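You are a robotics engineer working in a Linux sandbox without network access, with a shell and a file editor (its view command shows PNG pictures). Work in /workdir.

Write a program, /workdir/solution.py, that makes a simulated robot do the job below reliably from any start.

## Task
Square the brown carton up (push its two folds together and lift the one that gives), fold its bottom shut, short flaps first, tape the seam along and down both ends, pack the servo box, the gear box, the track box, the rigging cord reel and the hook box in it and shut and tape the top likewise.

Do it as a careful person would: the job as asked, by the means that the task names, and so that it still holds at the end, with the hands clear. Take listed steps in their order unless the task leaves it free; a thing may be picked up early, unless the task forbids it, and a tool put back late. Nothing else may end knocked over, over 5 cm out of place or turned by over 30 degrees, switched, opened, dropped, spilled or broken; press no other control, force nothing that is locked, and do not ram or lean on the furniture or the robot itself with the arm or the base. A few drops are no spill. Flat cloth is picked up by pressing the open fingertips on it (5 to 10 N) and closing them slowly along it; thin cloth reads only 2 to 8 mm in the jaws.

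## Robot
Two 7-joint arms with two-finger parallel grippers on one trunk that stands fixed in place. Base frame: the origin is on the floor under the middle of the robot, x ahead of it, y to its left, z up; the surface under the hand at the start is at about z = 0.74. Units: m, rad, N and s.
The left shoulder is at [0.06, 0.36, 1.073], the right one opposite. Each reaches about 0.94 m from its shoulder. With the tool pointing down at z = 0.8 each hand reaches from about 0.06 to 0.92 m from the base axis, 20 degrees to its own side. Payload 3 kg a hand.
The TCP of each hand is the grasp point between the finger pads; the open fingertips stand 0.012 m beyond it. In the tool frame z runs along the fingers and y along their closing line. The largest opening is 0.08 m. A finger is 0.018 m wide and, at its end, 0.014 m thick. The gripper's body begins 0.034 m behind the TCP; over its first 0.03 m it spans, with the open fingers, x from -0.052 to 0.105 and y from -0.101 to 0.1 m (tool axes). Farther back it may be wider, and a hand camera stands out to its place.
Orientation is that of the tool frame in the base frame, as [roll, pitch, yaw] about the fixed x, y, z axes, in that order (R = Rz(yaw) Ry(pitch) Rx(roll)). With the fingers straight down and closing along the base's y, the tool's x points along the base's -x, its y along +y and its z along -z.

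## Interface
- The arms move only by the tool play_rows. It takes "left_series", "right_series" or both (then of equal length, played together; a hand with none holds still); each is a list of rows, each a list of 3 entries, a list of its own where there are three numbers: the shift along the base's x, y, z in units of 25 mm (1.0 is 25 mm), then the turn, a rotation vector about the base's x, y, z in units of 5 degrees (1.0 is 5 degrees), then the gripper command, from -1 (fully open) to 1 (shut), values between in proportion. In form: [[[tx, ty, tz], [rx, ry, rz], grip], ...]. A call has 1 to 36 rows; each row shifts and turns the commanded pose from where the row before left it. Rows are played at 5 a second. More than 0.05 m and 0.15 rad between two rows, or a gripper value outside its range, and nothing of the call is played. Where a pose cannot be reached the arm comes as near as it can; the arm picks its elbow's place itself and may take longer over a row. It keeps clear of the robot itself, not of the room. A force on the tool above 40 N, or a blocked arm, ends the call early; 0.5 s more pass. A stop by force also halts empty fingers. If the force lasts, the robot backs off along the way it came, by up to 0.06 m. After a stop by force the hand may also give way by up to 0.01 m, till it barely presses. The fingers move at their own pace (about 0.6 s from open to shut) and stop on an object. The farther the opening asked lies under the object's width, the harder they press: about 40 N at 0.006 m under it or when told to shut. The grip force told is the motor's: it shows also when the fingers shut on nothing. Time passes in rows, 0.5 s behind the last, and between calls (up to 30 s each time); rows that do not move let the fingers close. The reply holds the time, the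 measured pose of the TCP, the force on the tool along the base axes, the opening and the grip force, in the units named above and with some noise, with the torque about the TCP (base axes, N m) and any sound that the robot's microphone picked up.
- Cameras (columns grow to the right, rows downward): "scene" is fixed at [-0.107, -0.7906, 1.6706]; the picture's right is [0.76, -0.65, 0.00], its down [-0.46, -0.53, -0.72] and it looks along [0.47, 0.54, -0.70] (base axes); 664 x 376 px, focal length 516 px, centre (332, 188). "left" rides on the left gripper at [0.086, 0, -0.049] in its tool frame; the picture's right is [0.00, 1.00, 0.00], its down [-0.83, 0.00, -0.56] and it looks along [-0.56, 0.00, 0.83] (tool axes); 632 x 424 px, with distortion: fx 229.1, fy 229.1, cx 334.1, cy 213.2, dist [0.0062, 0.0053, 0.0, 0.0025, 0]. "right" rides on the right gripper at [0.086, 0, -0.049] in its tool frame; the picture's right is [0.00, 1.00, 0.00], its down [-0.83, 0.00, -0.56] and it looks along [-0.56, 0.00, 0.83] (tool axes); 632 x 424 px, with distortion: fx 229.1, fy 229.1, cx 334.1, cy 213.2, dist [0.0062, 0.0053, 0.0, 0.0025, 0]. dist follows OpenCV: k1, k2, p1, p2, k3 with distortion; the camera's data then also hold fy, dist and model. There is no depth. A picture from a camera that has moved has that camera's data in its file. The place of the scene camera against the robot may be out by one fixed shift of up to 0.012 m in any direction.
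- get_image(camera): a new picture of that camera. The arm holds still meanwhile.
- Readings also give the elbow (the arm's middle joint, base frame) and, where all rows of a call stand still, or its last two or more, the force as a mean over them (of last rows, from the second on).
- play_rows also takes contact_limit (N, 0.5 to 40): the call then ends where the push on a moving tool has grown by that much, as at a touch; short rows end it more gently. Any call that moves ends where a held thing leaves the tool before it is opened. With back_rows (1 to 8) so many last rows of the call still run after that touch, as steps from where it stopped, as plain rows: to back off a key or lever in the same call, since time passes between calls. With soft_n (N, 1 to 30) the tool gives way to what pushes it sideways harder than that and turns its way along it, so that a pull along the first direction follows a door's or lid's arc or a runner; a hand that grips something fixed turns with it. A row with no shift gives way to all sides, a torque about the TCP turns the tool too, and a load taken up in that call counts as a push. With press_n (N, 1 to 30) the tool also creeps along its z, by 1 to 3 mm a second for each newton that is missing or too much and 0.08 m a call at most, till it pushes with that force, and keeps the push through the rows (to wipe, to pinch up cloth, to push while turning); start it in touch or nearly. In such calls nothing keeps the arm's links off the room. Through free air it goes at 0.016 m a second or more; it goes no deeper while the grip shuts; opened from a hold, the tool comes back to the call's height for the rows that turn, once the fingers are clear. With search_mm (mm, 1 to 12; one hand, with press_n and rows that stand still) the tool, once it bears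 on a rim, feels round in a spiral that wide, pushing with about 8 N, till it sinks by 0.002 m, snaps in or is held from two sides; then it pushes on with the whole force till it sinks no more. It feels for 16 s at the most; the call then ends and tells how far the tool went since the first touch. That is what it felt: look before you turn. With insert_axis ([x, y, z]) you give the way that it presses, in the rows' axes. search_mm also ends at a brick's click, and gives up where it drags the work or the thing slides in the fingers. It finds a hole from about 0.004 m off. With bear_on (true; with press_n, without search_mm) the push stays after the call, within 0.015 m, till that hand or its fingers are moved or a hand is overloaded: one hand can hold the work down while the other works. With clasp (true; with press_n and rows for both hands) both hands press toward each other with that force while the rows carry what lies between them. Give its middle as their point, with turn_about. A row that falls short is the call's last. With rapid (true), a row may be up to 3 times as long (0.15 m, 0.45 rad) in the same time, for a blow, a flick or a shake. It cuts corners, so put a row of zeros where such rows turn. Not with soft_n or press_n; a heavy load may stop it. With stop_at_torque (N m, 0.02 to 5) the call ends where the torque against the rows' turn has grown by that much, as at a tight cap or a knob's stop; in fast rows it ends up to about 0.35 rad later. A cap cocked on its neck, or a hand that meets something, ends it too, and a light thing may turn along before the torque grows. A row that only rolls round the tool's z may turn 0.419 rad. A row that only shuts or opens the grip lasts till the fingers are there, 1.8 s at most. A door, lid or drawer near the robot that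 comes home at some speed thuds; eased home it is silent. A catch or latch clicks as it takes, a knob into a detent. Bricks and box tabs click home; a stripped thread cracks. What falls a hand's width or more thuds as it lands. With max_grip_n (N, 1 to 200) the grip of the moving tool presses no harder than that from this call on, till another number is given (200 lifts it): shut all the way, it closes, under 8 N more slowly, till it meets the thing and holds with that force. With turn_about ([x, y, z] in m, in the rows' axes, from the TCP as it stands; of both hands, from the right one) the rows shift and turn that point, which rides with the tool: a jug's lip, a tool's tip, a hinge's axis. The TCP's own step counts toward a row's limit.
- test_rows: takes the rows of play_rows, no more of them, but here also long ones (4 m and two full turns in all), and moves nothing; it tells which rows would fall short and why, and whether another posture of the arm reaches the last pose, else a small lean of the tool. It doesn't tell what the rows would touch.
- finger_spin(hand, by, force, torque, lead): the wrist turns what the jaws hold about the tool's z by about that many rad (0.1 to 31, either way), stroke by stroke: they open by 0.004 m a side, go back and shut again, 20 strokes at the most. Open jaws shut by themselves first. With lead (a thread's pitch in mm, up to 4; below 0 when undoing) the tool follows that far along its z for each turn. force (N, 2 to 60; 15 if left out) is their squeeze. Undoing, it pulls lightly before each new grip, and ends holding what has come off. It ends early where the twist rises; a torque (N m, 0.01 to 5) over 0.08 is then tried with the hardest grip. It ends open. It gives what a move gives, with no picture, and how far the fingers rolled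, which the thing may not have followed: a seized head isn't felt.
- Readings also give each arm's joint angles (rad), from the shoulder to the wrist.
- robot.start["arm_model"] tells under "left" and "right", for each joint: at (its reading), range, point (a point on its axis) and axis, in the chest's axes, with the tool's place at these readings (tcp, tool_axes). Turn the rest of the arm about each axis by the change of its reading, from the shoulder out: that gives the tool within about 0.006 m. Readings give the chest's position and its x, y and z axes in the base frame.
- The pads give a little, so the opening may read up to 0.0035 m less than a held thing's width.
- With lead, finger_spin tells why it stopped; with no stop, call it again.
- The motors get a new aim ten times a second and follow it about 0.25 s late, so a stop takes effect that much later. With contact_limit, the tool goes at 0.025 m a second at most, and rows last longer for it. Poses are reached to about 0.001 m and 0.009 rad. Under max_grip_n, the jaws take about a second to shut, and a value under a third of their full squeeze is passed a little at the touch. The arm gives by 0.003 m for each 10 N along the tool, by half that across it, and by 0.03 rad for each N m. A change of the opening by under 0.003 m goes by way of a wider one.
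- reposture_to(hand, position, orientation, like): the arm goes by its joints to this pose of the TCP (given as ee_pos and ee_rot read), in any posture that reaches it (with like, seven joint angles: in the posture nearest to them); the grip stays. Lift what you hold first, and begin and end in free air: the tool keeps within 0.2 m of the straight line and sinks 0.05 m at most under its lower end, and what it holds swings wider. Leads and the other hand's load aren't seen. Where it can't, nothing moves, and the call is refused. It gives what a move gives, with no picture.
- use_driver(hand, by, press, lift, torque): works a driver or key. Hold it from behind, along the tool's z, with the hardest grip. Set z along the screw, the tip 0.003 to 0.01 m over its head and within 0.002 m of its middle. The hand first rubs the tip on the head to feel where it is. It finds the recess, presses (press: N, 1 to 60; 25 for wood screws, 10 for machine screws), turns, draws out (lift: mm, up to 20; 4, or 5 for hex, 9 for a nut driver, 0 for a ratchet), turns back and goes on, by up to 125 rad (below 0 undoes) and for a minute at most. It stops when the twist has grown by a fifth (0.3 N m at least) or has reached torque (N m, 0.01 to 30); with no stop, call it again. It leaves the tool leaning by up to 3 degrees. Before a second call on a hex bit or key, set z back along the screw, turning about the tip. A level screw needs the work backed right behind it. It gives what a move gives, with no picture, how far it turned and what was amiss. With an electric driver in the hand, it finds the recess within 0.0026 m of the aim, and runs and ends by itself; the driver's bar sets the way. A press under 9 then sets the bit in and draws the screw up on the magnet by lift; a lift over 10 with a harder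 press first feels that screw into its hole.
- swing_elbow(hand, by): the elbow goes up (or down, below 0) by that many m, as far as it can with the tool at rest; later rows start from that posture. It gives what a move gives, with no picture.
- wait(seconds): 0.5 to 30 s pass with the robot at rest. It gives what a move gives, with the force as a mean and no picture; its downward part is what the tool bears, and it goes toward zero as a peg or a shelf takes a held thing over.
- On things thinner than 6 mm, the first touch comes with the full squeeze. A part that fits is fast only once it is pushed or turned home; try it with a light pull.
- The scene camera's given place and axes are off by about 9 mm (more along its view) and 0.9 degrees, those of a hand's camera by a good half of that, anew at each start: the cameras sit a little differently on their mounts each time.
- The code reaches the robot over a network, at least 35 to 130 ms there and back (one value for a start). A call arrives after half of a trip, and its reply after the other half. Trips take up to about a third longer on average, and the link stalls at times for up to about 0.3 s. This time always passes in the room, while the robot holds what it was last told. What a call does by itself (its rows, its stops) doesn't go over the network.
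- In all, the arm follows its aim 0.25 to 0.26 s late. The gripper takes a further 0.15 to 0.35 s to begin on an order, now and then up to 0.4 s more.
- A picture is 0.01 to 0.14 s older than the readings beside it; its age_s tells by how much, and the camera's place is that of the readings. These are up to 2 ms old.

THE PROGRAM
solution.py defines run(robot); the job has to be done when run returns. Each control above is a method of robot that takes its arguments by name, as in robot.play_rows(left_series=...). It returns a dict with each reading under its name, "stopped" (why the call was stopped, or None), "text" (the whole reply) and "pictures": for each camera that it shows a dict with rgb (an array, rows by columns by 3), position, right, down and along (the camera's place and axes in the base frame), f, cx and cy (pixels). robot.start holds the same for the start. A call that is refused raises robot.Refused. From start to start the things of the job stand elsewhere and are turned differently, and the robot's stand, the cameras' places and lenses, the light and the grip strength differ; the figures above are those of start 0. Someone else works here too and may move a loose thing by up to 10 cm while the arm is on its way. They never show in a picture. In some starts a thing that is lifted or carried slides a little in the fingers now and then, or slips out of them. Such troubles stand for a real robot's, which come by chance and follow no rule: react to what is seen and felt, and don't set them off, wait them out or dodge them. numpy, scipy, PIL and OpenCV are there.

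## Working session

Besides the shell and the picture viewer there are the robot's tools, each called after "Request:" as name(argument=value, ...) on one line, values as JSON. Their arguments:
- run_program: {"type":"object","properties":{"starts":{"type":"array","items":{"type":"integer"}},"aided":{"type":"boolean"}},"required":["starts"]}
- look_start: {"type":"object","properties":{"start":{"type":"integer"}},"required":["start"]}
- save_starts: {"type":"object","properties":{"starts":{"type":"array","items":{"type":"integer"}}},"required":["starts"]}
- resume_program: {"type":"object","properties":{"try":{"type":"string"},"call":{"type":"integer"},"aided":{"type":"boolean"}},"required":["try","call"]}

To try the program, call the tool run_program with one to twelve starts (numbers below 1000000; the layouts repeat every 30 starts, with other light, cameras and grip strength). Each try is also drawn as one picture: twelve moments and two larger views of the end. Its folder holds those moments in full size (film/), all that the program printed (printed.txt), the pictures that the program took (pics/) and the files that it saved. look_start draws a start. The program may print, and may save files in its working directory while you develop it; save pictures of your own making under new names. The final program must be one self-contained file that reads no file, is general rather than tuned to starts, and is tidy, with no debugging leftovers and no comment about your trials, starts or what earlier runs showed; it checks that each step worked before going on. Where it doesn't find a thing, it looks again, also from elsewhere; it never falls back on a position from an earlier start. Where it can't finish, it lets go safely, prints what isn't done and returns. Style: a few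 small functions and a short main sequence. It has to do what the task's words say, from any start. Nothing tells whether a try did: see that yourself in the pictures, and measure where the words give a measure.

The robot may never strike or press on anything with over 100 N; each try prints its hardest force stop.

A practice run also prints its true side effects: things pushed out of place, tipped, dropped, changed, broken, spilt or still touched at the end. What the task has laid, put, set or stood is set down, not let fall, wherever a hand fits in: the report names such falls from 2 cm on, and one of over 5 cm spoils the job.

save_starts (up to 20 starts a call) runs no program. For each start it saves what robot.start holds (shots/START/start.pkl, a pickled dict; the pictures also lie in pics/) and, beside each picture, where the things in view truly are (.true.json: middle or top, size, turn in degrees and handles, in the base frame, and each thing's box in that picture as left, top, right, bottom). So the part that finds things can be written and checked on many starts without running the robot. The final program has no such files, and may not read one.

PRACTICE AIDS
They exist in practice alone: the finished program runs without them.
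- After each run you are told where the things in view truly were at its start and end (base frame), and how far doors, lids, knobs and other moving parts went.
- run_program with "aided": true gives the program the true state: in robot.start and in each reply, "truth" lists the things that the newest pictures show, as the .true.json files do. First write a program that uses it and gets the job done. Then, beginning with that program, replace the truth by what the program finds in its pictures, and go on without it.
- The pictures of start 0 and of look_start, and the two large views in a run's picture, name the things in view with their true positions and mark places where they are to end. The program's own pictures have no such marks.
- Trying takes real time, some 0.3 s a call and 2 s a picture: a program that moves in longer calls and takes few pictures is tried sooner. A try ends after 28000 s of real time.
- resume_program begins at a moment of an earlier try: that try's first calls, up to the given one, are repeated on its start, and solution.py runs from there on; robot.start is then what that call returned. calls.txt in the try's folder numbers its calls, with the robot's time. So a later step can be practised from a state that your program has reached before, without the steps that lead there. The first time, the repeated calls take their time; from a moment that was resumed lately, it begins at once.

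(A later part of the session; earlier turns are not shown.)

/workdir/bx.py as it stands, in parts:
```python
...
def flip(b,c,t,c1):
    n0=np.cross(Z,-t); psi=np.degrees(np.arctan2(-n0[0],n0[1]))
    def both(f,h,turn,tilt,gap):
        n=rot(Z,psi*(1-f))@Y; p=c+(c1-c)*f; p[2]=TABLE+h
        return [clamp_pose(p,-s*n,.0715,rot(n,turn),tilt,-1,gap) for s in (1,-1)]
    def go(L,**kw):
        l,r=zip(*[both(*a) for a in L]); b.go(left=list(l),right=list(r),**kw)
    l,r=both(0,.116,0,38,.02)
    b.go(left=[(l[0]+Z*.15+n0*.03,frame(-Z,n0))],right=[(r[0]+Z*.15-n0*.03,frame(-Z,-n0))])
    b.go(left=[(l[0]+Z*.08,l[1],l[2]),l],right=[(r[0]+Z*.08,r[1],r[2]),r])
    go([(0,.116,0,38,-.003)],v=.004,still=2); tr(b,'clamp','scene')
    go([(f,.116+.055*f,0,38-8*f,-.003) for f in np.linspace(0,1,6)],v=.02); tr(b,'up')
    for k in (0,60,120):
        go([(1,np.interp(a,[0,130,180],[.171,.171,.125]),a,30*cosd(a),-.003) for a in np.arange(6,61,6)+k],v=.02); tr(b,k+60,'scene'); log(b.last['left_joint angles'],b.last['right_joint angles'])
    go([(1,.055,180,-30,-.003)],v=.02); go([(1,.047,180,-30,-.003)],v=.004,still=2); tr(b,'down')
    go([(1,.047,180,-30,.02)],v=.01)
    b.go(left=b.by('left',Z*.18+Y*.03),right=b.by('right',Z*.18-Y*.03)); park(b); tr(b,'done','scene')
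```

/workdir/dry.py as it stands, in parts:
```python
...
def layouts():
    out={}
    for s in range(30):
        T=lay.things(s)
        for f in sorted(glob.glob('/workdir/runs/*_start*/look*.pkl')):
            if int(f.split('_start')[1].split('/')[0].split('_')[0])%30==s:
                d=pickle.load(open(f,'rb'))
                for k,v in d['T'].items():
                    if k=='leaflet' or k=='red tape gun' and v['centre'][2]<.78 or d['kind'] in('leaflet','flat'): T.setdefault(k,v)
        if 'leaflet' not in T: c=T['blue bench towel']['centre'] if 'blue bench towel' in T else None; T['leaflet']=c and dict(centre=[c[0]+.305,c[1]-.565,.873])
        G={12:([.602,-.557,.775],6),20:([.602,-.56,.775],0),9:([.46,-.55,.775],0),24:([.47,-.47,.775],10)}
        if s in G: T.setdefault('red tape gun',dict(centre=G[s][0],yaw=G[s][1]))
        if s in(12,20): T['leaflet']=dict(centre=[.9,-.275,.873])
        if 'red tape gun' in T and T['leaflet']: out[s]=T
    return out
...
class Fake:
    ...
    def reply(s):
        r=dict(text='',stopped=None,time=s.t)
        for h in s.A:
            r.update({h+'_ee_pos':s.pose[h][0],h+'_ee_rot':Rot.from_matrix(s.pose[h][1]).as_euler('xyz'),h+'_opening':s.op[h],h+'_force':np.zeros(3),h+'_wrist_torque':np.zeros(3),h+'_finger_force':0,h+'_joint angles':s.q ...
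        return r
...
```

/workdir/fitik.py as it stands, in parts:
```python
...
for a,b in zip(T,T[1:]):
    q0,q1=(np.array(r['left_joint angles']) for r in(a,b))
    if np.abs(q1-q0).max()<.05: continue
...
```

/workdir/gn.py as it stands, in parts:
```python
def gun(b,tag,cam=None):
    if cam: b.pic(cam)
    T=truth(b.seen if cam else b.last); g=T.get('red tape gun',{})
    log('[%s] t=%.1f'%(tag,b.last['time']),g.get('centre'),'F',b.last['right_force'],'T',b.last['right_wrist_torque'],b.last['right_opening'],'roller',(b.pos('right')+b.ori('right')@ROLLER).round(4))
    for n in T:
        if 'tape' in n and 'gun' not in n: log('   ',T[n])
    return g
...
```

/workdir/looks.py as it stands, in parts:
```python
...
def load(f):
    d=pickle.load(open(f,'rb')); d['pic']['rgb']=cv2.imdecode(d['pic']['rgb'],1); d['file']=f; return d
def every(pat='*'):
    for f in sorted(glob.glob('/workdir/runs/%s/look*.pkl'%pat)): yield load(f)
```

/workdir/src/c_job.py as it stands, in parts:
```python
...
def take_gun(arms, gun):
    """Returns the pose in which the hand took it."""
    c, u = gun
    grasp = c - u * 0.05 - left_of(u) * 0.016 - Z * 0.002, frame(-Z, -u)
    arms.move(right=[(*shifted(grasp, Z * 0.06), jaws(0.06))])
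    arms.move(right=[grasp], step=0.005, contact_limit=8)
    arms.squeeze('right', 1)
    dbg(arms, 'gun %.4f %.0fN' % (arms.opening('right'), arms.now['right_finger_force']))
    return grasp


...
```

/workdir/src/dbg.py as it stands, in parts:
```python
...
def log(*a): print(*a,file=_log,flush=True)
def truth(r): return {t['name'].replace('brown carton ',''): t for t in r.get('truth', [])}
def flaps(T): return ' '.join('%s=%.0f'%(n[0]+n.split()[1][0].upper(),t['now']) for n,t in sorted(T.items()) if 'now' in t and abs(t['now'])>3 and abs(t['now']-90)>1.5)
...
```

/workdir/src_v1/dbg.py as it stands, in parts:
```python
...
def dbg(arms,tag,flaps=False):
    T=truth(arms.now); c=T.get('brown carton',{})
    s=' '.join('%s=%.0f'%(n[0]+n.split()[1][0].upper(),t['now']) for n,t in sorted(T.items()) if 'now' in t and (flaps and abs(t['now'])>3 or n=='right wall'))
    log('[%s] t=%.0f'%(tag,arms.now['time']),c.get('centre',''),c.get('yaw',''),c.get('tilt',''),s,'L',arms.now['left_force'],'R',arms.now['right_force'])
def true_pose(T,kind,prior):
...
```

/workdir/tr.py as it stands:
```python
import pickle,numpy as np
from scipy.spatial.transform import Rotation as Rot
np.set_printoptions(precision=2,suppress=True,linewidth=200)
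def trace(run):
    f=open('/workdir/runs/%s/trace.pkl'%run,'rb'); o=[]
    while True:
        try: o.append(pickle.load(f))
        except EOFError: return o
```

```bash
cd /workdir; cat > tv.py <<'E'
import sys; from tr import *
np.set_printoptions(precision=3,suppress=True,linewidth=220)
run,t0,t1=sys.argv[1],float(sys.argv[2]),float(sys.argv[3])
for r in trace(run):
    if t0<=r['time']<=t1:
        T={t['name'].replace('brown carton ',''):t for t in r.get('truth',[])}
        c=T.get('brown carton',{}); fl=' '.join('%s=%.0f'%(n[0]+n.split()[1][0].upper(),t['now']) for n,t in sorted(T.items()) if 'now' in t and abs(t['now'])>1.5 and abs(t['now']-90)>1.5)
        f=lambda h:np.round(r.get(h+'_mean force',r[h+'_force']),0).astype(int)
        print('%.0f'%r['time'],c.get('centre'),c.get('yaw'),c.get('tilt'),fl,'L',np.array(r['left_ee_pos']),f('left'),'R',np.array(r['right_ee_pos']),f('right'))
E
python3 tv.py 046_start24 254 284; python3 tv.py 046_start26 257 280; diff <(sed -n '/^def tape_seam/,/^# ---.*pack/p' src_v1/c_job.py) <(sed -n '/^def tape_seam/,/^# ---.*pack/p' src/c_job.py)
```

```text
256 [0.451, -0.05, 0.856] -155.0 90 bB=88 L [ 0.416 -0.146  0.917] [ 0  0 11] R [ 0.624 -0.263  1.169] [ 0  0 -4]
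260 [0.451, -0.05, 0.856] -155.0 90  L [ 0.416 -0.145  0.917] [0 0 9] R [ 0.6   -0.053  1.05 ] [ 0  0 -4]
261 [0.451, -0.05, 0.856] -155.0 90  L [ 0.416 -0.145  0.917] [-1  0  9] R [ 0.595 -0.055  1.049] [ 2  1 -4]
262 [0.45, -0.05, 0.856] -155.0 90  L [ 0.416 -0.145  0.917] [-2  0  9] R [ 0.593 -0.056  1.05 ] [ 4  2 -4]
263 [0.45, -0.049, 0.856] -155.0 90  L [ 0.416 -0.145  0.916] [0 0 9] R [ 0.592 -0.057  1.051] [ 4  2 -4]
264 [0.45, -0.049, 0.856] -155.0 90  L [ 0.416 -0.145  0.916] [-2  0 10] R [ 0.591 -0.057  1.051] [ 4  3 -3]
267 [0.449, -0.049, 0.856] -154.0 90  L [ 0.416 -0.145  0.916] [-1 -1 10] R [ 0.59  -0.058  1.096] [ 1  0 -2]
270 [0.449, -0.049, 0.856] -154.0 90  L [ 0.416 -0.145  0.916] [-1 -1 10] R [ 0.562 -0.07   1.116] [ 0  1 -4]
272 [0.449, -0.049, 0.856] -154.0 90  L [ 0.416 -0.145  0.916] [-1  0  9] R [ 0.563 -0.071  1.103] [0 0 1]
274 [0.449, -0.049, 0.856] -154.0 90  L [ 0.416 -0.145  0.916] [-2  0  8] R [ 0.541 -0.083  1.102] [0 0 4]
275 [0.45, -0.051, 0.856] -154.0 90 bB=65 fB=63 lB=88 rB=88 L [ 0.415 -0.144  0.937] [0 0 1] R [ 0.54  -0.082  1.101] [-1  2  3]
279 [0.418, -0.059, 0.856] 119.0 90 bB=52 fB=52 rW=87 L [0.426 0.083 0.999] [1 0 0] R [ 0.541 -0.083  1.1  ] [ 1  0 -4]
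259 [0.456, 0.0, 0.856] -155.0 90 bB=88 fB=88 L [ 0.423 -0.094  0.918] [ 1 -1 10] R [ 0.631 -0.215  1.169] [ 0  0 -4]
263 [0.456, 0.0, 0.856] -155.0 90  L [ 0.424 -0.094  0.917] [ 1  0 10] R [ 0.607 -0.006  1.047] [ 0  0 -4]
264 [0.456, 0.0, 0.856] -155.0 90  L [ 0.423 -0.094  0.917] [ 0  0 10] R [ 0.603 -0.009  1.048] [ 2  0 -4]
266 [0.456, 0.0, 0.857] -155.0 90  L [ 0.423 -0.095  0.917] [2 0 9] R [ 0.6   -0.009  1.048] [ 3  0 -3]
266 [0.456, -0.001, 0.857] -155.0 90  L [ 0.423 -0.094  0.917] [ 0  0 11] R [ 0.6   -0.009  1.048] [ 3  1 -5]
268 [0.456, -0.001, 0.857] -155.0 90  L [ 0.422 -0.094  0.917] [-1 -1 10] R [ 0.599 -0.01   1.048] [ 5  2 -4]
270 [0.456, -0.001, 0.857] -155.0 90  L [ 0.422 -0.094  0.917] [-2 -2 10] R [ 0.598 -0.011  1.094] [ 3  1 -4]
273 [0.456, 0.0, 0.856] -155.0 90  L [ 0.423 -0.094  0.917] [ 0  0 10] R [ 0.57  -0.024  1.114] [ 1  0 -3]
276 [0.456, 0.0, 0.856] -155.0 90  L [ 0.423 -0.094  0.916] [1 0 8] R [ 0.57  -0.024  1.11 ] [0 0 3]
277 [0.456, 0.0, 0.856] -155.0 90  L [ 0.423 -0.094  0.916] [1 0 8] R [ 0.549 -0.035  1.11 ] [1 0 3]
278 [0.456, 0.0, 0.856] -155.0 90  L [ 0.423 -0.094  0.937] [-1 -1  0] R [ 0.549 -0.035  1.11 ] [0 0 4]
4c4,5
<     top, ahead, side = c + Z * UPRIGHT, -u, np.cross(Z, u)
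---
>     top, ahead, side = c + Z * HALF_HEIGHT, -u, left_of(u)
>     dbg_frame(top, ahead, side)
9,29d9
<     def roller():
<         p, R = arms.pose('right')
<         return p + R @ ROLLER
< 
<     def show(tag):
<         F = np.column_stack([ahead, side, Z])
<         log('   ', tag, ((roller() - top) @ F).round(4), 'F', (arms.force('right') @ F + Z * 4.2).round(1),
<             'T %.2f' % (vec(*arms.now['right_wrist_torque']) @ side), arms.opening('right'), arms.heard)
< 
<     def bear_on_wall(inward, give):
<         """The torque on the wrist tells the roller's force more finely than the force reading does."""
<         free = vec(*arms.now['right_wrist_torque']) @ side
<         lever = np.cross(roller() - arms.pose('right')[0], -inward) @ side
<         force = 0
<         for _ in range(6):
<             arms.move(right=[arms.by('right', inward * (4.6 - force) * give)], step=0.003, still=1)
<             force = (vec(*arms.now['right_wrist_torque']) @ side - free) / lever
<             show('bear %.1f' % force)
<             if force > 4:
<                 break
< 
31,32c11
<         goal = top + ahead * along
<         goal[2] = roller()[2]
---
>         goal = level(top + ahead * along, roller_place(arms)[2])
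34c13
<         show('top')
---
>         dbg_tape(arms, 'top')
40c19
<         return shifted(on_flap(top + u * 0.02 + side * HALF_WIDTH - Z * 0.003, -side, 90, 0.025, 45, 0.06), Z * up)
---
>         return shifted(on_flap(top + u * 0.035 + side * HALF_WIDTH - Z * 0.003, -side, 90, 0.022, 70, 0.06), Z * up)
42,43c21,22
<     arms.move([astride(0.09), astride(0.045)], [gun_pose(top - side * 0.22 + Z * 0.1, ahead, 50),
<                                                 gun_pose(top - side * 0.2 + u * 0.07 + Z * 0.07, ahead, 10)])
---
>     aside = gun_pose(top - side * 0.22 + Z * 0.1, ahead, 50)
>     arms.move([astride(0.1), astride(0.05)], [aside, gun_pose(top - side * 0.2 + u * 0.07 + Z * 0.07, ahead, 10)])
46,49c25,28
<     arms.move(right=[gun(-0.13, 0.05, 5), gun(-0.128, -0.055, 5), gun(-0.12, -0.055, 5)], step=0.025, still=2)
<     bear_on_wall(ahead, 0.0014)
<     arms.move(right=[arms.by('right', Z * 0.052)], step=0.005)
<     show('far')
---
>     arms.move(right=[gun(-0.13, 0.05, 5), gun(-0.128, -0.049, 5), gun(-0.12, -0.049, 5)], step=0.025, still=2)
>     bear_on_wall(arms, ahead, 0.0014)
>     arms.move(right=[arms.by('right', Z * 0.046)], step=0.005)
>     dbg_tape(arms, 'far')
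53,54c32,33
<     arms.move([astride(0.04)], step=0.01)
<     arms.move([astride(0.08), shifted(astride(0.13), side * 0.22), shifted(sideways(0.1), side * 0.15)])
---
>     arms.move([astride(0.02)], step=0.01)
>     arms.move([shifted(astride(0.03), side * 0.2), shifted(sideways(0.08), side * 0.15)])
56c35
<     arms.move([sideways(0.06), sideways(0.01)])
---
>     arms.move([sideways(0.05), sideways(0.01)])
63,67c42,45
<     show('corner')
<     bear_on_wall(u, 0.0008)
<     for _ in range(6):
<         arms.move(right=[arms.by('right', -Z * 0.008)], step=0.005)
<         show('near')
---
>     dbg_tape(arms, 'corner')
>     bear_on_wall(arms, u, 0.0008)
>     arms.move(right=[arms.by('right', -Z * 0.04)], step=0.004)
>     dbg_tape(arms, 'near')
69c47,48
<     for lean in (50, 46, 42, 38, 34):
---
>     arms.heard = ''
>     for lean in (47, 44, 41, 38, 35):
71c50,52
<         show('lean %d' % lean)
---
>         if 'snap' in arms.heard:
>             break
>     dbg_tape(arms, 'lean %d' % lean)
75,76c56,57
<     arms.move([shifted(sideways(0.15), side * 0.15)], [gun_pose(top - side * 0.22 + Z * 0.1, ahead, 50)])
<     show('away')
---
>     arms.move([shifted(sideways(0.15), side * 0.15)], [aside])
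>     dbg_tape(arms, 'away')
```

```bash
cd /workdir; cat > tg.py <<'E'
import sys; from tr import *
np.set_printoptions(precision=1,suppress=True,linewidth=220)
run,t0,t1=sys.argv[1],float(sys.argv[2]),float(sys.argv[3])
for r in trace(run):
    if t0<=r['time']<=t1:
        T={t['name'].replace('brown carton ',''):t for t in r.get('truth',[])}
        g=T.get('red tape gun'); R=Rot.from_euler('xyz',r['right_ee_rot']).as_matrix(); p=np.array(r['right_ee_pos'])
        print('%.0f'%r['time'],g and (np.array(g['centre'])-p)@R*1000,g and {k:v for k,v in g.items() if k in('yaw','tilt')},r['right_opening'],r['right_finger_force'],'T',np.array(r['right_wrist_torque'])@R*100,'F',(np.array(r.get('right_mean force',r['right_force'])))@R)
E
python3 tg.py 046_start24 242 280;  python3 tg.py 046_start12 240 276; python3 tg.py 046_start26 246 278; grep -h "^\[gun 0" runs/04[4-6]*/log.txt | cut -c1-18 | tr '\n' ' '
```

```text
242 [-52.   16.6   0.1] {'yaw': -2.0, 'tilt': 0} 0.0219 26.3 T [-0. -2. 13.] F [ 0.2 -0.6  0.1]
244 [-52.7  17.    3.5] {'yaw': -1.0, 'tilt': 3} 0.0219 25.4 T [11.6 32.8  1. ] F [-0.7  0.3  4.6]
246 [-49.1  17.7  18.9] {'yaw': -1.0, 'tilt': 20} 0.0219 26.5 T [ 9.6 30.8  2. ] F [-0.4 -0.4  4. ]
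248 [-48.4  17.   18.8] {'yaw': -1.0, 'tilt': 20} 0.0219 25.9 T [ 6.6 30.9  1. ] F [ 0.  -0.4  4. ]
253 [-47.7  16.8  20. ] {'yaw': 91.0, 'tilt': 111} 0.0219 26.8 T [ 0.4 -7.6 12.3] F [-3.7 -1.5  0.1]
256 [-47.7  16.9  20.1] {'yaw': 92.0, 'tilt': 111} 0.0219 25.7 T [  3.3 -12.2  18. ] F [-4.  -0.5  0.3]
260 [-47.9  17.   20.1] {'yaw': 103.0, 'tilt': 112} 0.0219 26.2 T [  2.5 -16.1   7.7] F [-4.3 -0.5  0.2]
261 [-48.4  17.2  19.9] {'yaw': 100.0, 'tilt': 111} 0.022 25.2 T [-13.8 -14.2 -41.5] F [-4.2  2.   0.3]
262 [-48.1  17.   19.7] {'yaw': 98.0, 'tilt': 112} 0.022 25.7 T [-24.1 -11.1 -63.3] F [-4.9  3.5 -0.2]
263 [-47.7  17.3  20.1] {'yaw': 98.0, 'tilt': 111} 0.022 25.8 T [-23.2 -11.3 -66.4] F [-4.2  3.5  0.2]
264 [-48.2  18.5  20.2] {'yaw': 97.0, 'tilt': 111} 0.0219 26.6 T [-23.3  -9.2 -64.1] F [-3.7  4.   1. ]
267 [-48.7  18.2  20.5] {'yaw': 100.0, 'tilt': 111} 0.0223 26.0 T [ -8.9  -1.8 -13.9] F [-1.9  0.6 -0.8]
270 [-48.5  17.8  20.2] {'yaw': 92.0, 'tilt': 111} 0.0218 25.7 T [  5.8 -15.6  12.1] F [-3.4 -0.7  0.9]
272 [-48.3  17.3  20.5] {'yaw': 92.0, 'tilt': 112} 0.0218 26.0 T [ 1.  22.2 25.2] F [ 0.7 -0.1 -0.3]
274 [-48.3  17.4  21.9] {'yaw': 92.0, 'tilt': 113} 0.0218 25.8 T [-8.6 29.4 -3.1] F [3.8 1.1 0.1]
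275 [-47.7  17.3  22.4] {'yaw': 94.0, 'tilt': 114} 0.0218 25.7 T [-13.6  79.   13.5] F [3.1 0.9 2.4]
279 [-47.9  17.6  21.9] {'yaw': 92.0, 'tilt': 113} 0.0218 26.3 T [  3.7 -13.4  15.3] F [-4.1 -0.2 -0.4]
240 [-49.9  16.9  -2.2] {'yaw': 6.0, 'tilt': 0} 0.0218 24.0 T [-6.6 -4.7  7. ] F [-0.3  0.  -0. ]
242 [-50.6  17.3   5.3] {'yaw': 6.0, 'tilt': 8} 0.0218 23.9 T [ 8.1 28.  -1. ] F [-0.9 -0.2  3.7]
244 [-47.7  17.1  16.6] {'yaw': 6.0, 'tilt': 21} 0.0218 24.1 T [ 6.7 30.9 -1. ] F [-0.2  0.1  4. ]
246 [-48.5  17.6  16.1] {'yaw': 6.0, 'tilt': 21} 0.0218 24.2 T [ 8.3 25.1  1. ] F [1.5 0.3 4.3]
251 [-48.5  17.3  16.3] {'yaw': 89.0, 'tilt': 110} 0.0219 24.2 T [ -4.1 -11.1  13.6] F [-4.  -0.8  0.7]
254 [-48.5  17.   16.3] {'yaw': 89.0, 'tilt': 110} 0.0219 24.6 T [ 3.7 -9.2 12.3] F [-3.8 -0.5  0.2]
258 [-48.4  17.3  16.4] {'yaw': 102.0, 'tilt': 110} 0.0219 23.8 T [  2.1 -12.1   6.9] F [-3.8 -0.7  0.3]
259 [-48.3  17.6  16.5] {'yaw': 100.0, 'tilt': 110} 0.0219 23.8 T [ -9.5 -14.3 -23.7] F [-3.4  1.   0.6]
260 [-48.2  17.4  16.8] {'yaw': 98.0, 'tilt': 110} 0.0219 24.0 T [-22.2  -5.4 -51.7] F [-4.4  3.8  0.3]
261 [-48.4  17.9  16.5] {'yaw': 96.0, 'tilt': 110} 0.0219 23.7 T [-25.5 -10.3 -64. ] F [-4.4  2.6  0.4]
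262 [-47.6  18.4  15.6] {'yaw': 96.0, 'tilt': 110} 0.0219 24.3 T [-24.5  -1.3 -61.4] F [-5.1  2.2 -0.1]
265 [-47.7  17.7  16.2] {'yaw': 98.0, 'tilt': 110} 0.022 23.9 T [ -9.5  -4.  -23. ] F [-2.1  1.1  0.2]
268 [-47.9  17.   16.2] {'yaw': 90.0, 'tilt': 110} 0.022 24.3 T [  2.3 -13.1  14. ] F [-3.5 -0.1  0.5]
270 [-48.3  17.1  15.9] {'yaw': 90.0, 'tilt': 111} 0.0217 23.8 T [-2.2 16.6 12. ] F [ 1.3  0.2 -0.4]
272 [-48.2  17.   16.8] {'yaw': 89.0, 'tilt': 111} 0.0217 24.1 T [-9.2 34.  -5.1] F [2.9 1.6 0.6]
274 [-48.5  17.4  17.3] {'yaw': 90.0, 'tilt': 111} 0.0217 23.5 T [-8.5 41.   7.2] F [4.1 0.5 0.7]
247 [-50.4  17.2  -1.9] {'yaw': -9.0, 'tilt': 0} 0.0218 29.3 T [ 7.6 30.2  1.1] F [ 0.7 -0.   4.6]
249 [-50.3  17.8  -1.6] {'yaw': -9.0, 'tilt': 1} 0.0218 29.0 T [ 9.  33.  -3.9] F [-0.1 -0.4  4.8]
252 [-50.6  17.   -1.8] {'yaw': -9.0, 'tilt': 1} 0.0218 28.9 T [ 7.6 30.2  0.1] F [-0.2  0.3  3.8]
256 [-49.9  17.3  -1.8] {'yaw': 29.0, 'tilt': 91} 0.0218 28.5 T [-5.6 -2.7 12.9] F [-2.9 -0.4 -0.9]
259 [-50.4  17.   -1.9] {'yaw': 28.0, 'tilt': 91} 0.0218 29.1 T [ 1.8  1.3 13.9] F [-4.1 -0.5 -0. ]
263 [-50.2  17.1  -1.3] {'yaw': 33.0, 'tilt': 91} 0.0218 29.0 T [-0.2  1.8 13.5] F [-3.8 -0.5  0.1]
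264 [-49.7  17.   -1.6] {'yaw': 32.0, 'tilt': 91} 0.0218 29.1 T [  0.9  -8.2 -34.7] F [-3.7  1.2 -0.3]
266 [-49.7  17.2  -1.4] {'yaw': 32.0, 'tilt': 91} 0.0218 29.0 T [ -6.7  -2.3 -60.9] F [-2.9  2.6 -1.2]
266 [-50.3  17.5  -1.5] {'yaw': 32.0, 'tilt': 91} 0.0218 29.1 T [ -2.    0.9 -62.2] F [-5.6  2.7 -0.4]
268 [-50.5  17.1  -1.9] {'yaw': 31.0, 'tilt': 91} 0.0221 29.0 T [ -0.7  -0.9 -73.4] F [-4.5  4.6 -0.6]
270 [-50.5  17.7  -1.4] {'yaw': 31.0, 'tilt': 91} 0.0221 28.9 T [ -1.7  -1.8 -63.1] F [-4.7  2.8 -0.2]
273 [-50.8  17.2  -1.3] {'yaw': 28.0, 'tilt': 91} 0.0219 28.8 T [ 2.4 -2.2 11.1] F [-3.5  0.2 -0.4]
276 [-49.8  17.4  -1.5] {'yaw': 28.0, 'tilt': 91} 0.0219 28.6 T [ 1.7 -9.3 15.4] F [3.2 0.2 0. ]
277 [-50.1  17.   -1.6] {'yaw': 29.0, 'tilt': 91} 0.0219 29.1 T [ 0.7 -9.2 -7.9] F [ 2.6  1.3 -0.2]
[gun 0.0218 40N] t [gun 0.0220 45N] t [gun 0.0218 43N] t [gun 0.0219 40N] t [gun 0.0216 39N] t [gun 0.0216 40N] t [gun 0.0218 24N] t [gun 0.0221 45N] t [gun 0.0221 35N] t [gun 0.0219 26N] t [gun 0.0222 29N] t [gun 0.0220 29N] t [gun 0.0220 37N] t 
```

```bash
cd /workdir; python3 tv.py 046_start9 340 360; python3 tv.py 046_start14 340 362 | tail -7; tail -5 runs/046_start9/calls.txt | cut -c1-200; python3 - <<'E'
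from tr import *
for r in trace('046_start9')[-5:]: print(r['time'],r['left_joint angles'],r['right_joint angles'],r['left_ee_rot'],r['right_ee_rot'],r['text'][:100].replace('\n',' '))
E
ls runs/046_start9/film
```

```text
344 [0.453, -0.15, 0.856] -154.0 90  L [ 0.445 -0.133  0.866] [ 1  1 -1] R [ 0.526 -0.299  0.867] [-1  0  1]
345 [0.454, -0.151, 0.857] -154.0 90  L [ 0.447 -0.137  0.865] [-1  3  0] R [ 0.524 -0.294  0.868] [ 1 -3  0]
346 [0.454, -0.151, 0.856] -154.0 90  L [ 0.447 -0.137  0.865] [-3  6  1] R [ 0.524 -0.294  0.868] [ 3 -6  1]
354 [0.434, -0.153, 0.867] 178.0 90  L [ 0.488 -0.138  0.887] [0 7 0] R [ 0.481 -0.315  0.89 ] [-1 -8  3]
356 [0.429, -0.154, 0.857] 179.0 90  L [ 0.486 -0.138  0.856] [0 2 0] R [ 0.483 -0.315  0.858] [ 0 -1  1]
345 [0.469, -0.15, 0.856] -154.0 90  L [0.57 0.2  1.12] [ 0  0 -1] R [ 0.57  -0.452  1.12 ] [1 0 0]
347 [0.469, -0.15, 0.856] -154.0 90  L [0.57 0.2  1.12] [ 1 -1  1] R [ 0.569 -0.452  1.12 ] [0 0 0]
350 [0.469, -0.15, 0.856] -154.0 90  L [ 0.454 -0.117  0.965] [0 0 0] R [ 0.548 -0.313  0.967] [ 0  0 -1]
356 [0.469, -0.15, 0.856] -154.0 90  L [ 0.461 -0.133  0.865] [0 0 0] R [ 0.541 -0.299  0.866] [1 0 0]
357 [0.469, -0.151, 0.857] -154.0 90  L [ 0.462 -0.137  0.865] [-1  3  0] R [ 0.539 -0.295  0.866] [ 1 -3  0]
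359 [0.469, -0.151, 0.857] -154.0 90  L [ 0.463 -0.137  0.865] [-3  5 -1] R [ 0.539 -0.295  0.867] [ 3 -5 -1]
360 [0.47, -0.151, 0.856] -154.0 90  L [ 0.463 -0.137  0.865] [-4  7  0] R [ 0.54  -0.295  0.867] [ 4 -7  0]
151 343.6 s play_rows
152 345.2 s play_rows
153 346.4 s play_rows
154 354.2 s play_rows
155 355.5 s play_rows
343.6 [0.66, 0.527, 0.412, 2.047, 1.543, -0.113, -1.735] [0.363, 0.312, -0.405, 2.262, 0.756, 1.077, -2.604] [3.141, 0.606, 2.028] [3.138, 0.613, -1.117] time: 343.6 left_ee_pos: [0.445, -0.1325, 0.8661] left_ee_rot: [3.141, 0.606, 2.028] left_force: [0.
345.2 [0.686, 0.529, 0.384, 2.049, 1.477, -0.105, -1.658] [0.37, 0.304, -0.4, 2.271, 0.757, 1.068, -2.597] [-3.14, 0.604, 2.028] [3.14, 0.611, -1.115] time: 345.2 left_ee_pos: [0.4469, -0.1366, 0.8653] left_ee_rot: [-3.14, 0.604, 2.028] left_force: [-
346.4 [0.689, 0.529, 0.379, 2.051, 1.468, -0.101, -1.649] [0.37, 0.3, -0.4, 2.276, 0.757, 1.061, -2.597] [-3.14, 0.602, 2.028] [3.142, 0.606, -1.115] time: 346.4 left_ee_pos: [0.4471, -0.1368, 0.8648] left_ee_rot: [-3.14, 0.602, 2.028] left_force: [-
354.2 [0.328, 0.545, 0.503, 2.005, 1.559, 0.457, 0.812] [0.298, 0.164, -0.504, 2.512, 1.175, 1.154, 0.508] [3.14, -0.946, -1.611] [3.13, -0.943, 1.536] time: 354.2 left_ee_pos: [0.488, -0.1381, 0.8875] left_ee_rot: [3.14, -0.946, -1.611] left_force: [0
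355.5 [0.328, 0.616, 0.508, 1.983, 1.658, 0.433, 0.698] [0.339, 0.29, -0.541, 2.464, 1.229, 1.204, 0.424] [3.131, -0.955, -1.576] [3.138, -0.951, 1.559] time: 355.5 left_ee_pos: [0.4863, -0.1375, 0.8564] left_ee_rot: [3.131, -0.955, -1.576] left_force: 
00_0s.png
01_18s.png
02_43s.png
03_62s.png
04_79s.png
05_99s.png
06_129s.png
07_168s.png
08_205s.png
09_246s.png
10_311s.png
11_356s.png
```

View /workdir/runs/046_start9/film.png

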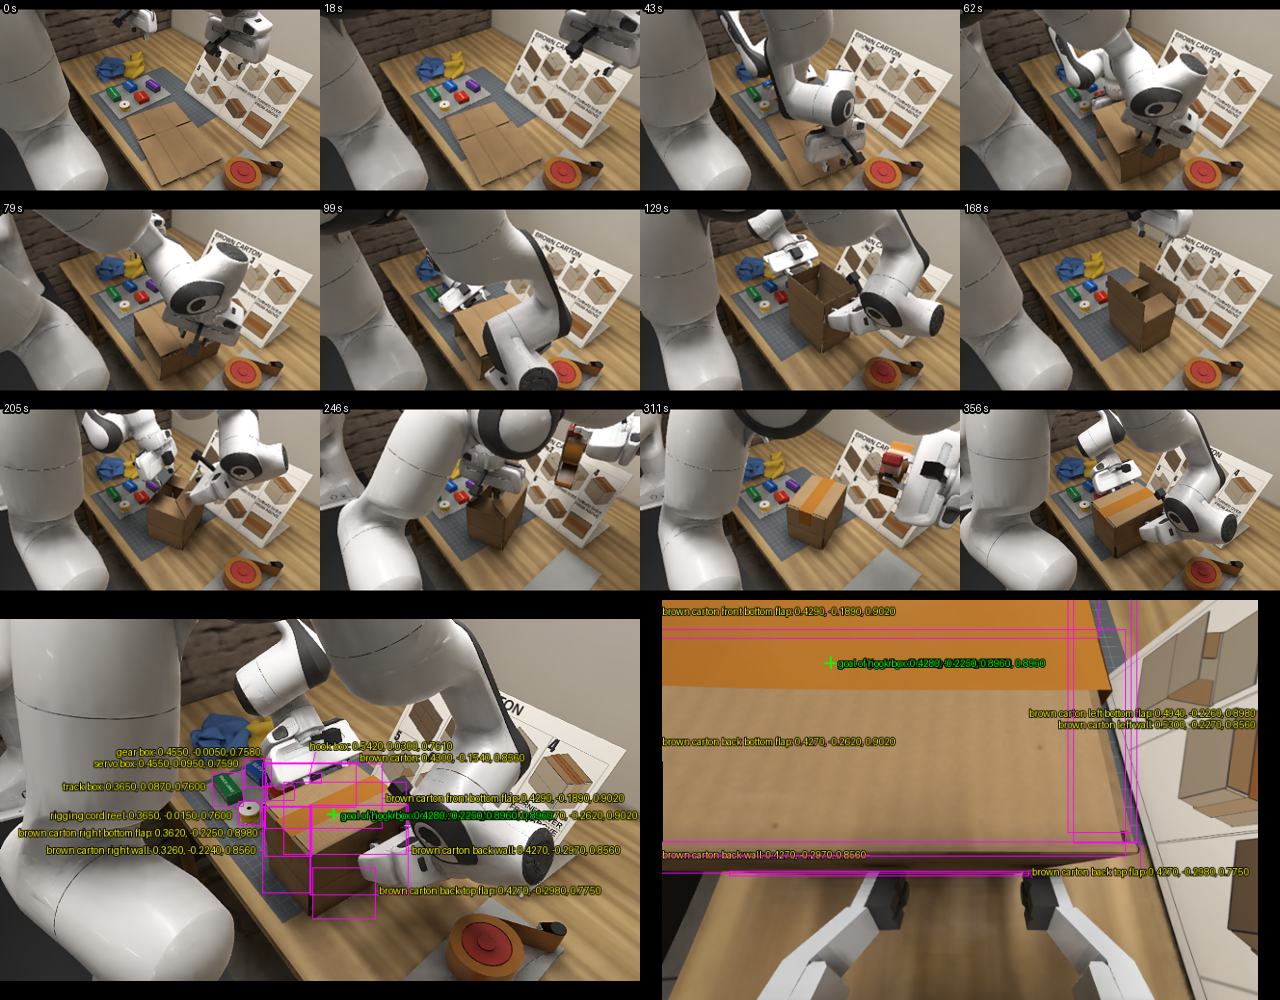

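```bash
cd /workdir; cat looks.py geo.py; python3 - <<'E'
import looks,cv2,numpy as np
L=[d for d in looks.every('046_start24') if d['kind']=='gun']
d=L[0]; print(d['true'],d['T']['red tape gun'])
im=d['pic']['rgb'][::-1,::-1]
a=cv2.resize(im[60:400,150:480],None,fx=2.2,fy=2.2,interpolation=cv2.INTER_CUBIC)
cv2.imwrite('v/a.png',a[...,::-1])
E
grep -n "gap" src_v1/c_job.py | head -20
```

```text
import pickle,glob,cv2,numpy as np
def load(f):
    d=pickle.load(open(f,'rb')); d['pic']['rgb']=cv2.imdecode(d['pic']['rgb'],1); d['file']=f; return d
def every(pat='*'):
    for f in sorted(glob.glob('/workdir/runs/%s/look*.pkl'%pat)): yield load(f)
import numpy as np, cv2, json
def load(f):
    f=f[:-4] if f.endswith('.png') else f
    c=json.load(open(f+'.json')); c={k:(np.array(v) if isinstance(v,list) else v) for k,v in c.items()}
    c['rgb']=cv2.imread(f+'.png')[:,:,::-1]; return c
def project(c,P):
    d=np.asarray(P,float)-c['position']; z=d@c['along']; x=d@c['right']/z; y=d@c['down']/z
    if 'dist' in c:
        k1,k2,p1,p2,k3=c['dist']; r2=x*x+y*y; k=1+k1*r2+k2*r2**2+k3*r2**3
        x,y=x*k+2*p1*x*y+p2*(r2+2*x*x), y*k+p1*(r2+2*y*y)+2*p2*x*y
    return np.stack([c['cx']+c['f']*x, c['cy']+c.get('fy',c['f'])*y],-1)
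def ray(c,uv):
    K=np.array([[c['f'],0,c['cx']],[0,c.get('fy',c['f']),c['cy']],[0,0,1]])
    n=cv2.undistortPoints(np.array(uv,float).reshape(-1,1,2),K,np.array(c.get('dist',np.zeros(5)),float)).reshape(-1,2)
    return n[:,:1]*c['right']+n[:,1:]*c['down']+c['along']
def onz(c,uv,z):
    r=ray(c,uv); return c['position']+r*((z-c['position'][2])/r[:,2:])
def ortho(c,x0,x1,y0,y1,z,res=0.0003,grid=0.01):
    xs=np.arange(x1,x0,-res); ys=np.arange(y1,y0,-res)
    P=np.stack(list(np.meshgrid(xs,ys,indexing='ij'))+[np.full((len(xs),len(ys)),z)],-1)
    uv=project(c,P).astype(np.float32)
    im=cv2.remap(np.ascontiguousarray(c['rgb'][:,:,::-1]),uv[...,0],uv[...,1],cv2.INTER_CUBIC)
    if grid:
        o=im.copy()
        for x in np.arange(np.ceil(x0/grid),x1/grid)*grid:
            r=int(round((x1-x)/res)); cv2.line(o,(0,r),(im.shape[1],r),(255,255,0),1); cv2.putText(im,'%.2f'%x,(0,r),0,.4,(0,0,0),1)
        for y in np.arange(np.ceil(y0/grid),y1/grid)*grid:
            r=int(round((y1-y)/res)); cv2.line(o,(r,0),(r,im.shape[0]),(255,255,0),1); cv2.putText(im,'%d'%round(y*100),(r,12),0,.4,(0,0,0),1)
        im=cv2.addWeighted(im,.75,o,.25,0)
    return im
(array([ 0.459, -0.436,  0.775]), array([ 0.9998477 , -0.01745241,  0.        ])) {'name': 'red tape gun', 'centre': [0.459, -0.436, 0.775], 'size': [0.307, 0.125, 0.058], 'yaw': -1.0, 'tilt': 0, 'foot_top_z': [0.746, 0.804], 'handles': [[0.365, -0.451, 0.775]]}
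64:def clamp(middle, axis, half, line, tilt, camera, gap=-0.003):
70:        tips = middle - inward * (half + gap + 0.009 * abs(sind(tilt)))
94:    def poses(roll, lift=0.012, gap=-0.003):
99:        return clamp(middle + offset, axis, 0.103, roll - 30, 30, 1, gap)
109:    def poses(f, height, roll, gap=-0.002):
112:        return clamp(middle, heading(90 + bearing(u) * (1 - f)), 0.0715, roll, 36 * cosd(roll), -1, gap)
139:def on_flap(hinge, inward, angle, reach, tilt, opening, gap=0.0):
144:    tips -= normal * (0.003 + gap + 0.009 * abs(sind(angle - tilt)))
148:def fold_pair(arms, poses, slow, furthest, gap, seconds):
159:    arms.pairs([poses(furthest, gap)], step=0.003, still=2)
169:    def poses(angle, gap):
172:        return [on_flap(c + out * HALF_LENGTH + Z * 0.0425, -out, angle, reach, tilt, 0.06, gap) for out in (u, -u)]
182:    def poses(angle, gap):
184:        return [on_flap(c + out * HALF_WIDTH + Z * 0.046, -out, angle, reach, 40, 0.076, gap) for out in (side, -side)]
```

View /workdir/v/a.png

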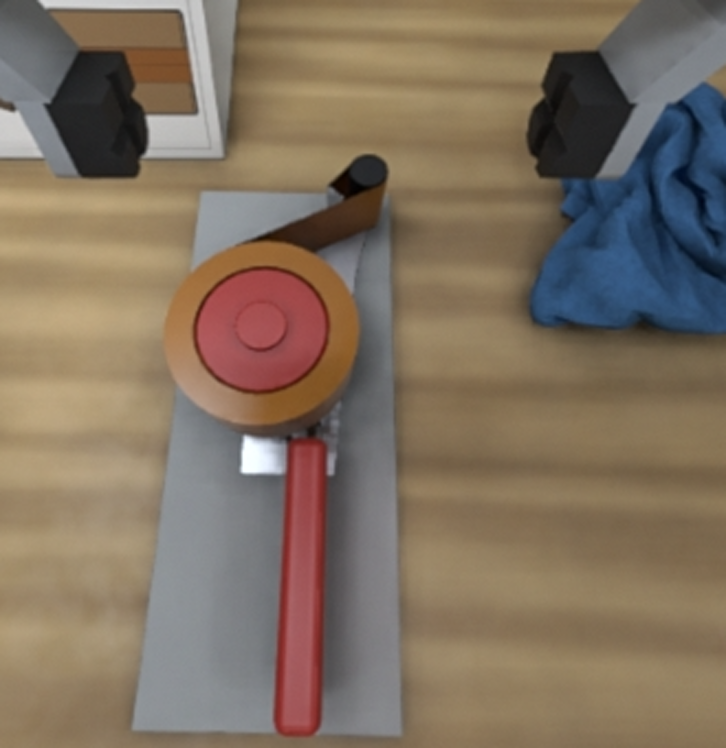

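```bash
cd /workdir; python3 - <<'E'
import looks,glob,pickle,numpy as np
np.set_printoptions(precision=3,suppress=True,linewidth=200)
GO=['servo box','gear box','track box','rigging cord reel','hook box']
for run in sorted(glob.glob('runs/04[0456]_*')):
    seen={}; ev=[]
    for f in sorted(glob.glob(run+'/look*.pkl')):
        d=pickle.load(open(f,'rb'))
        for n,t in d['T'].items():
            if n in GO+['red tape gun','yellow duster','blue bench towel','leaflet','blue club t-shirt'] and t['centre'][2]<.88:
                c=np.array(t['centre'])
                if n in seen and np.linalg.norm(c-seen[n])>.008 and not(n in GO and c[1]<seen[n][1]-.12): ev.append((f[-6:-4],d['kind'],n,c-seen[n]))
                seen[n]=c
    print(run,len(glob.glob(run+'/look*.pkl')),[e for e in ev if e[1] not in('roof','half','shut')][:3])
E
python3 - <<'E'
from tr import *
np.set_printoptions(precision=3,suppress=True,linewidth=200)
for run,t0,n in(('046_start0',365,'servo box'),('046_start20',365,'servo box'),('046_start14',405,'gear box')):
    for r in trace(run):
        if r['time']>t0:
            T={t['name']:t for t in r.get('truth',[])}
            print(r['time'],r['left_ee_pos'],T.get(n,{}).get('centre'),r['left_opening'],r['left_finger_force'],[l for l in r['text'].split('\n') if l.startswith('heard')])
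    print()
E
```

```text
runs/040_start20 0 []
runs/040_start26 2 []
runs/040_start3 27 [('22', 'open', 'servo box', array([ 0.031,  0.023, -0.001])), ('22', 'open', 'gear box', array([-0.033, -0.041,  0.   ])), ('22', 'open', 'track box', array([ 0.052, -0.058,  0.   ]))]
runs/040_start8 27 [('22', 'open', 'servo box', array([0.032, 0.026, 0.   ])), ('22', 'open', 'gear box', array([-0.033, -0.039,  0.   ])), ('22', 'open', 'track box', array([ 0.052, -0.055,  0.   ]))]
runs/044_start0 17 []
runs/044_start12 3 []
runs/044_start14 9 []
runs/044_start20 3 []
runs/044_start22 11 []
runs/044_start26 3 []
runs/044_start28 27 [('22', 'open', 'servo box', array([0.032, 0.016, 0.   ])), ('22', 'open', 'gear box', array([-0.032, -0.049,  0.   ])), ('22', 'open', 'track box', array([ 0.049, -0.064,  0.   ]))]
runs/044_start9 2 []
runs/045_start12 3 []
runs/045_start14 6 []
runs/046_start0 20 []
runs/046_start12 17 []
runs/046_start14 22 []
runs/046_start20 20 []
runs/046_start22 10 []
runs/046_start24 17 []
runs/046_start26 37 [('31', 'open', 'servo box', array([0.032, 0.024, 0.   ])), ('31', 'open', 'gear box', array([-0.032, -0.041,  0.   ])), ('31', 'open', 'track box', array([-0.049,  0.044,  0.   ]))]
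runs/046_start9 18 []
365.2 [0.5701, 0.2, 1.1199] [0.422, 0.191, 0.759] 0.0519 0.1 []
368.6 [0.4995, -0.113, 1.0449] [0.422, 0.191, 0.759] 0.0799 0.1 []
371.2 [0.4612, 0.1426, 0.9272] [0.422, 0.191, 0.759] 0.0799 0.0 []
374.2 [0.422, 0.1922, 0.8067] [0.408, 0.164, 0.759] 0.07 0.1 []
376.2 [0.4216, 0.1908, 0.7841] [0.408, 0.164, 0.759] 0.07 0.1 []

365.3 [0.5704, 0.2012, 1.1188] [0.602, 0.088, 0.759] 0.0518 0.0 []
368.9 [0.5143, -0.149, 1.0422] [0.602, 0.088, 0.759] 0.08 0.0 []
371.3 [0.6119, 0.0405, 0.9265] [0.602, 0.088, 0.759] 0.08 0.0 []
374.2 [0.6029, 0.0882, 0.8056] [0.623, 0.066, 0.759] 0.0701 0.0 []
376.1 [0.6036, 0.088, 0.7845] [0.623, 0.066, 0.759] 0.0701 0.1 []

405.7 [0.4794, -0.1636, 1.043] [0.554, -0.01, 0.758] 0.0798 0.1 []
408.3 [0.5621, 0.0399, 0.9243] [0.554, -0.01, 0.758] 0.0798 0.2 []
411.4 [0.5541, -0.0106, 0.8045] [0.554, -0.01, 0.758] 0.0761 0.0 []
413.8 [0.5536, -0.0111, 0.7651] [0.554, -0.01, 0.758] 0.0761 0.1 []
416.1 [0.5537, -0.011, 0.7652] [0.554, -0.01, 0.758] 0.0491 44.7 []
418.3 [0.5533, -0.0138, 0.9437] [0.557, -0.01, 0.758] 0.0 32.3 []
```

```bash
cd /workdir; cat > lm.py <<'E'
import sys,looks,cv2,numpy as np
run,cols,sc=sys.argv[1],int(sys.argv[2]),float(sys.argv[3]); L=list(looks.every(run)); ims=[]
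for i in map(int,sys.argv[4:]):
    d=L[i-1]; im=cv2.resize(np.ascontiguousarray(d['pic']['rgb'][::-1,::-1,::-1]),None,fx=sc,fy=sc,interpolation=cv2.INTER_AREA); cv2.putText(im,'%d %s %s'%(i,d['kind'],d['hand']),(5,im.shape[0]-6),0,.5,(255,255,255),1); ims.append(im)
while len(ims)%cols: ims.append(ims[0]*0)
cv2.imwrite('v/a.png',np.vstack([np.hstack(ims[i:i+cols]) for i in range(0,len(ims),cols)]))
E
python3 lm.py 046_start26 4 0.7 1 2 5 6 9 10 11 12 13 14 15 17 18 19 20 29
```

```text
(no output)
```

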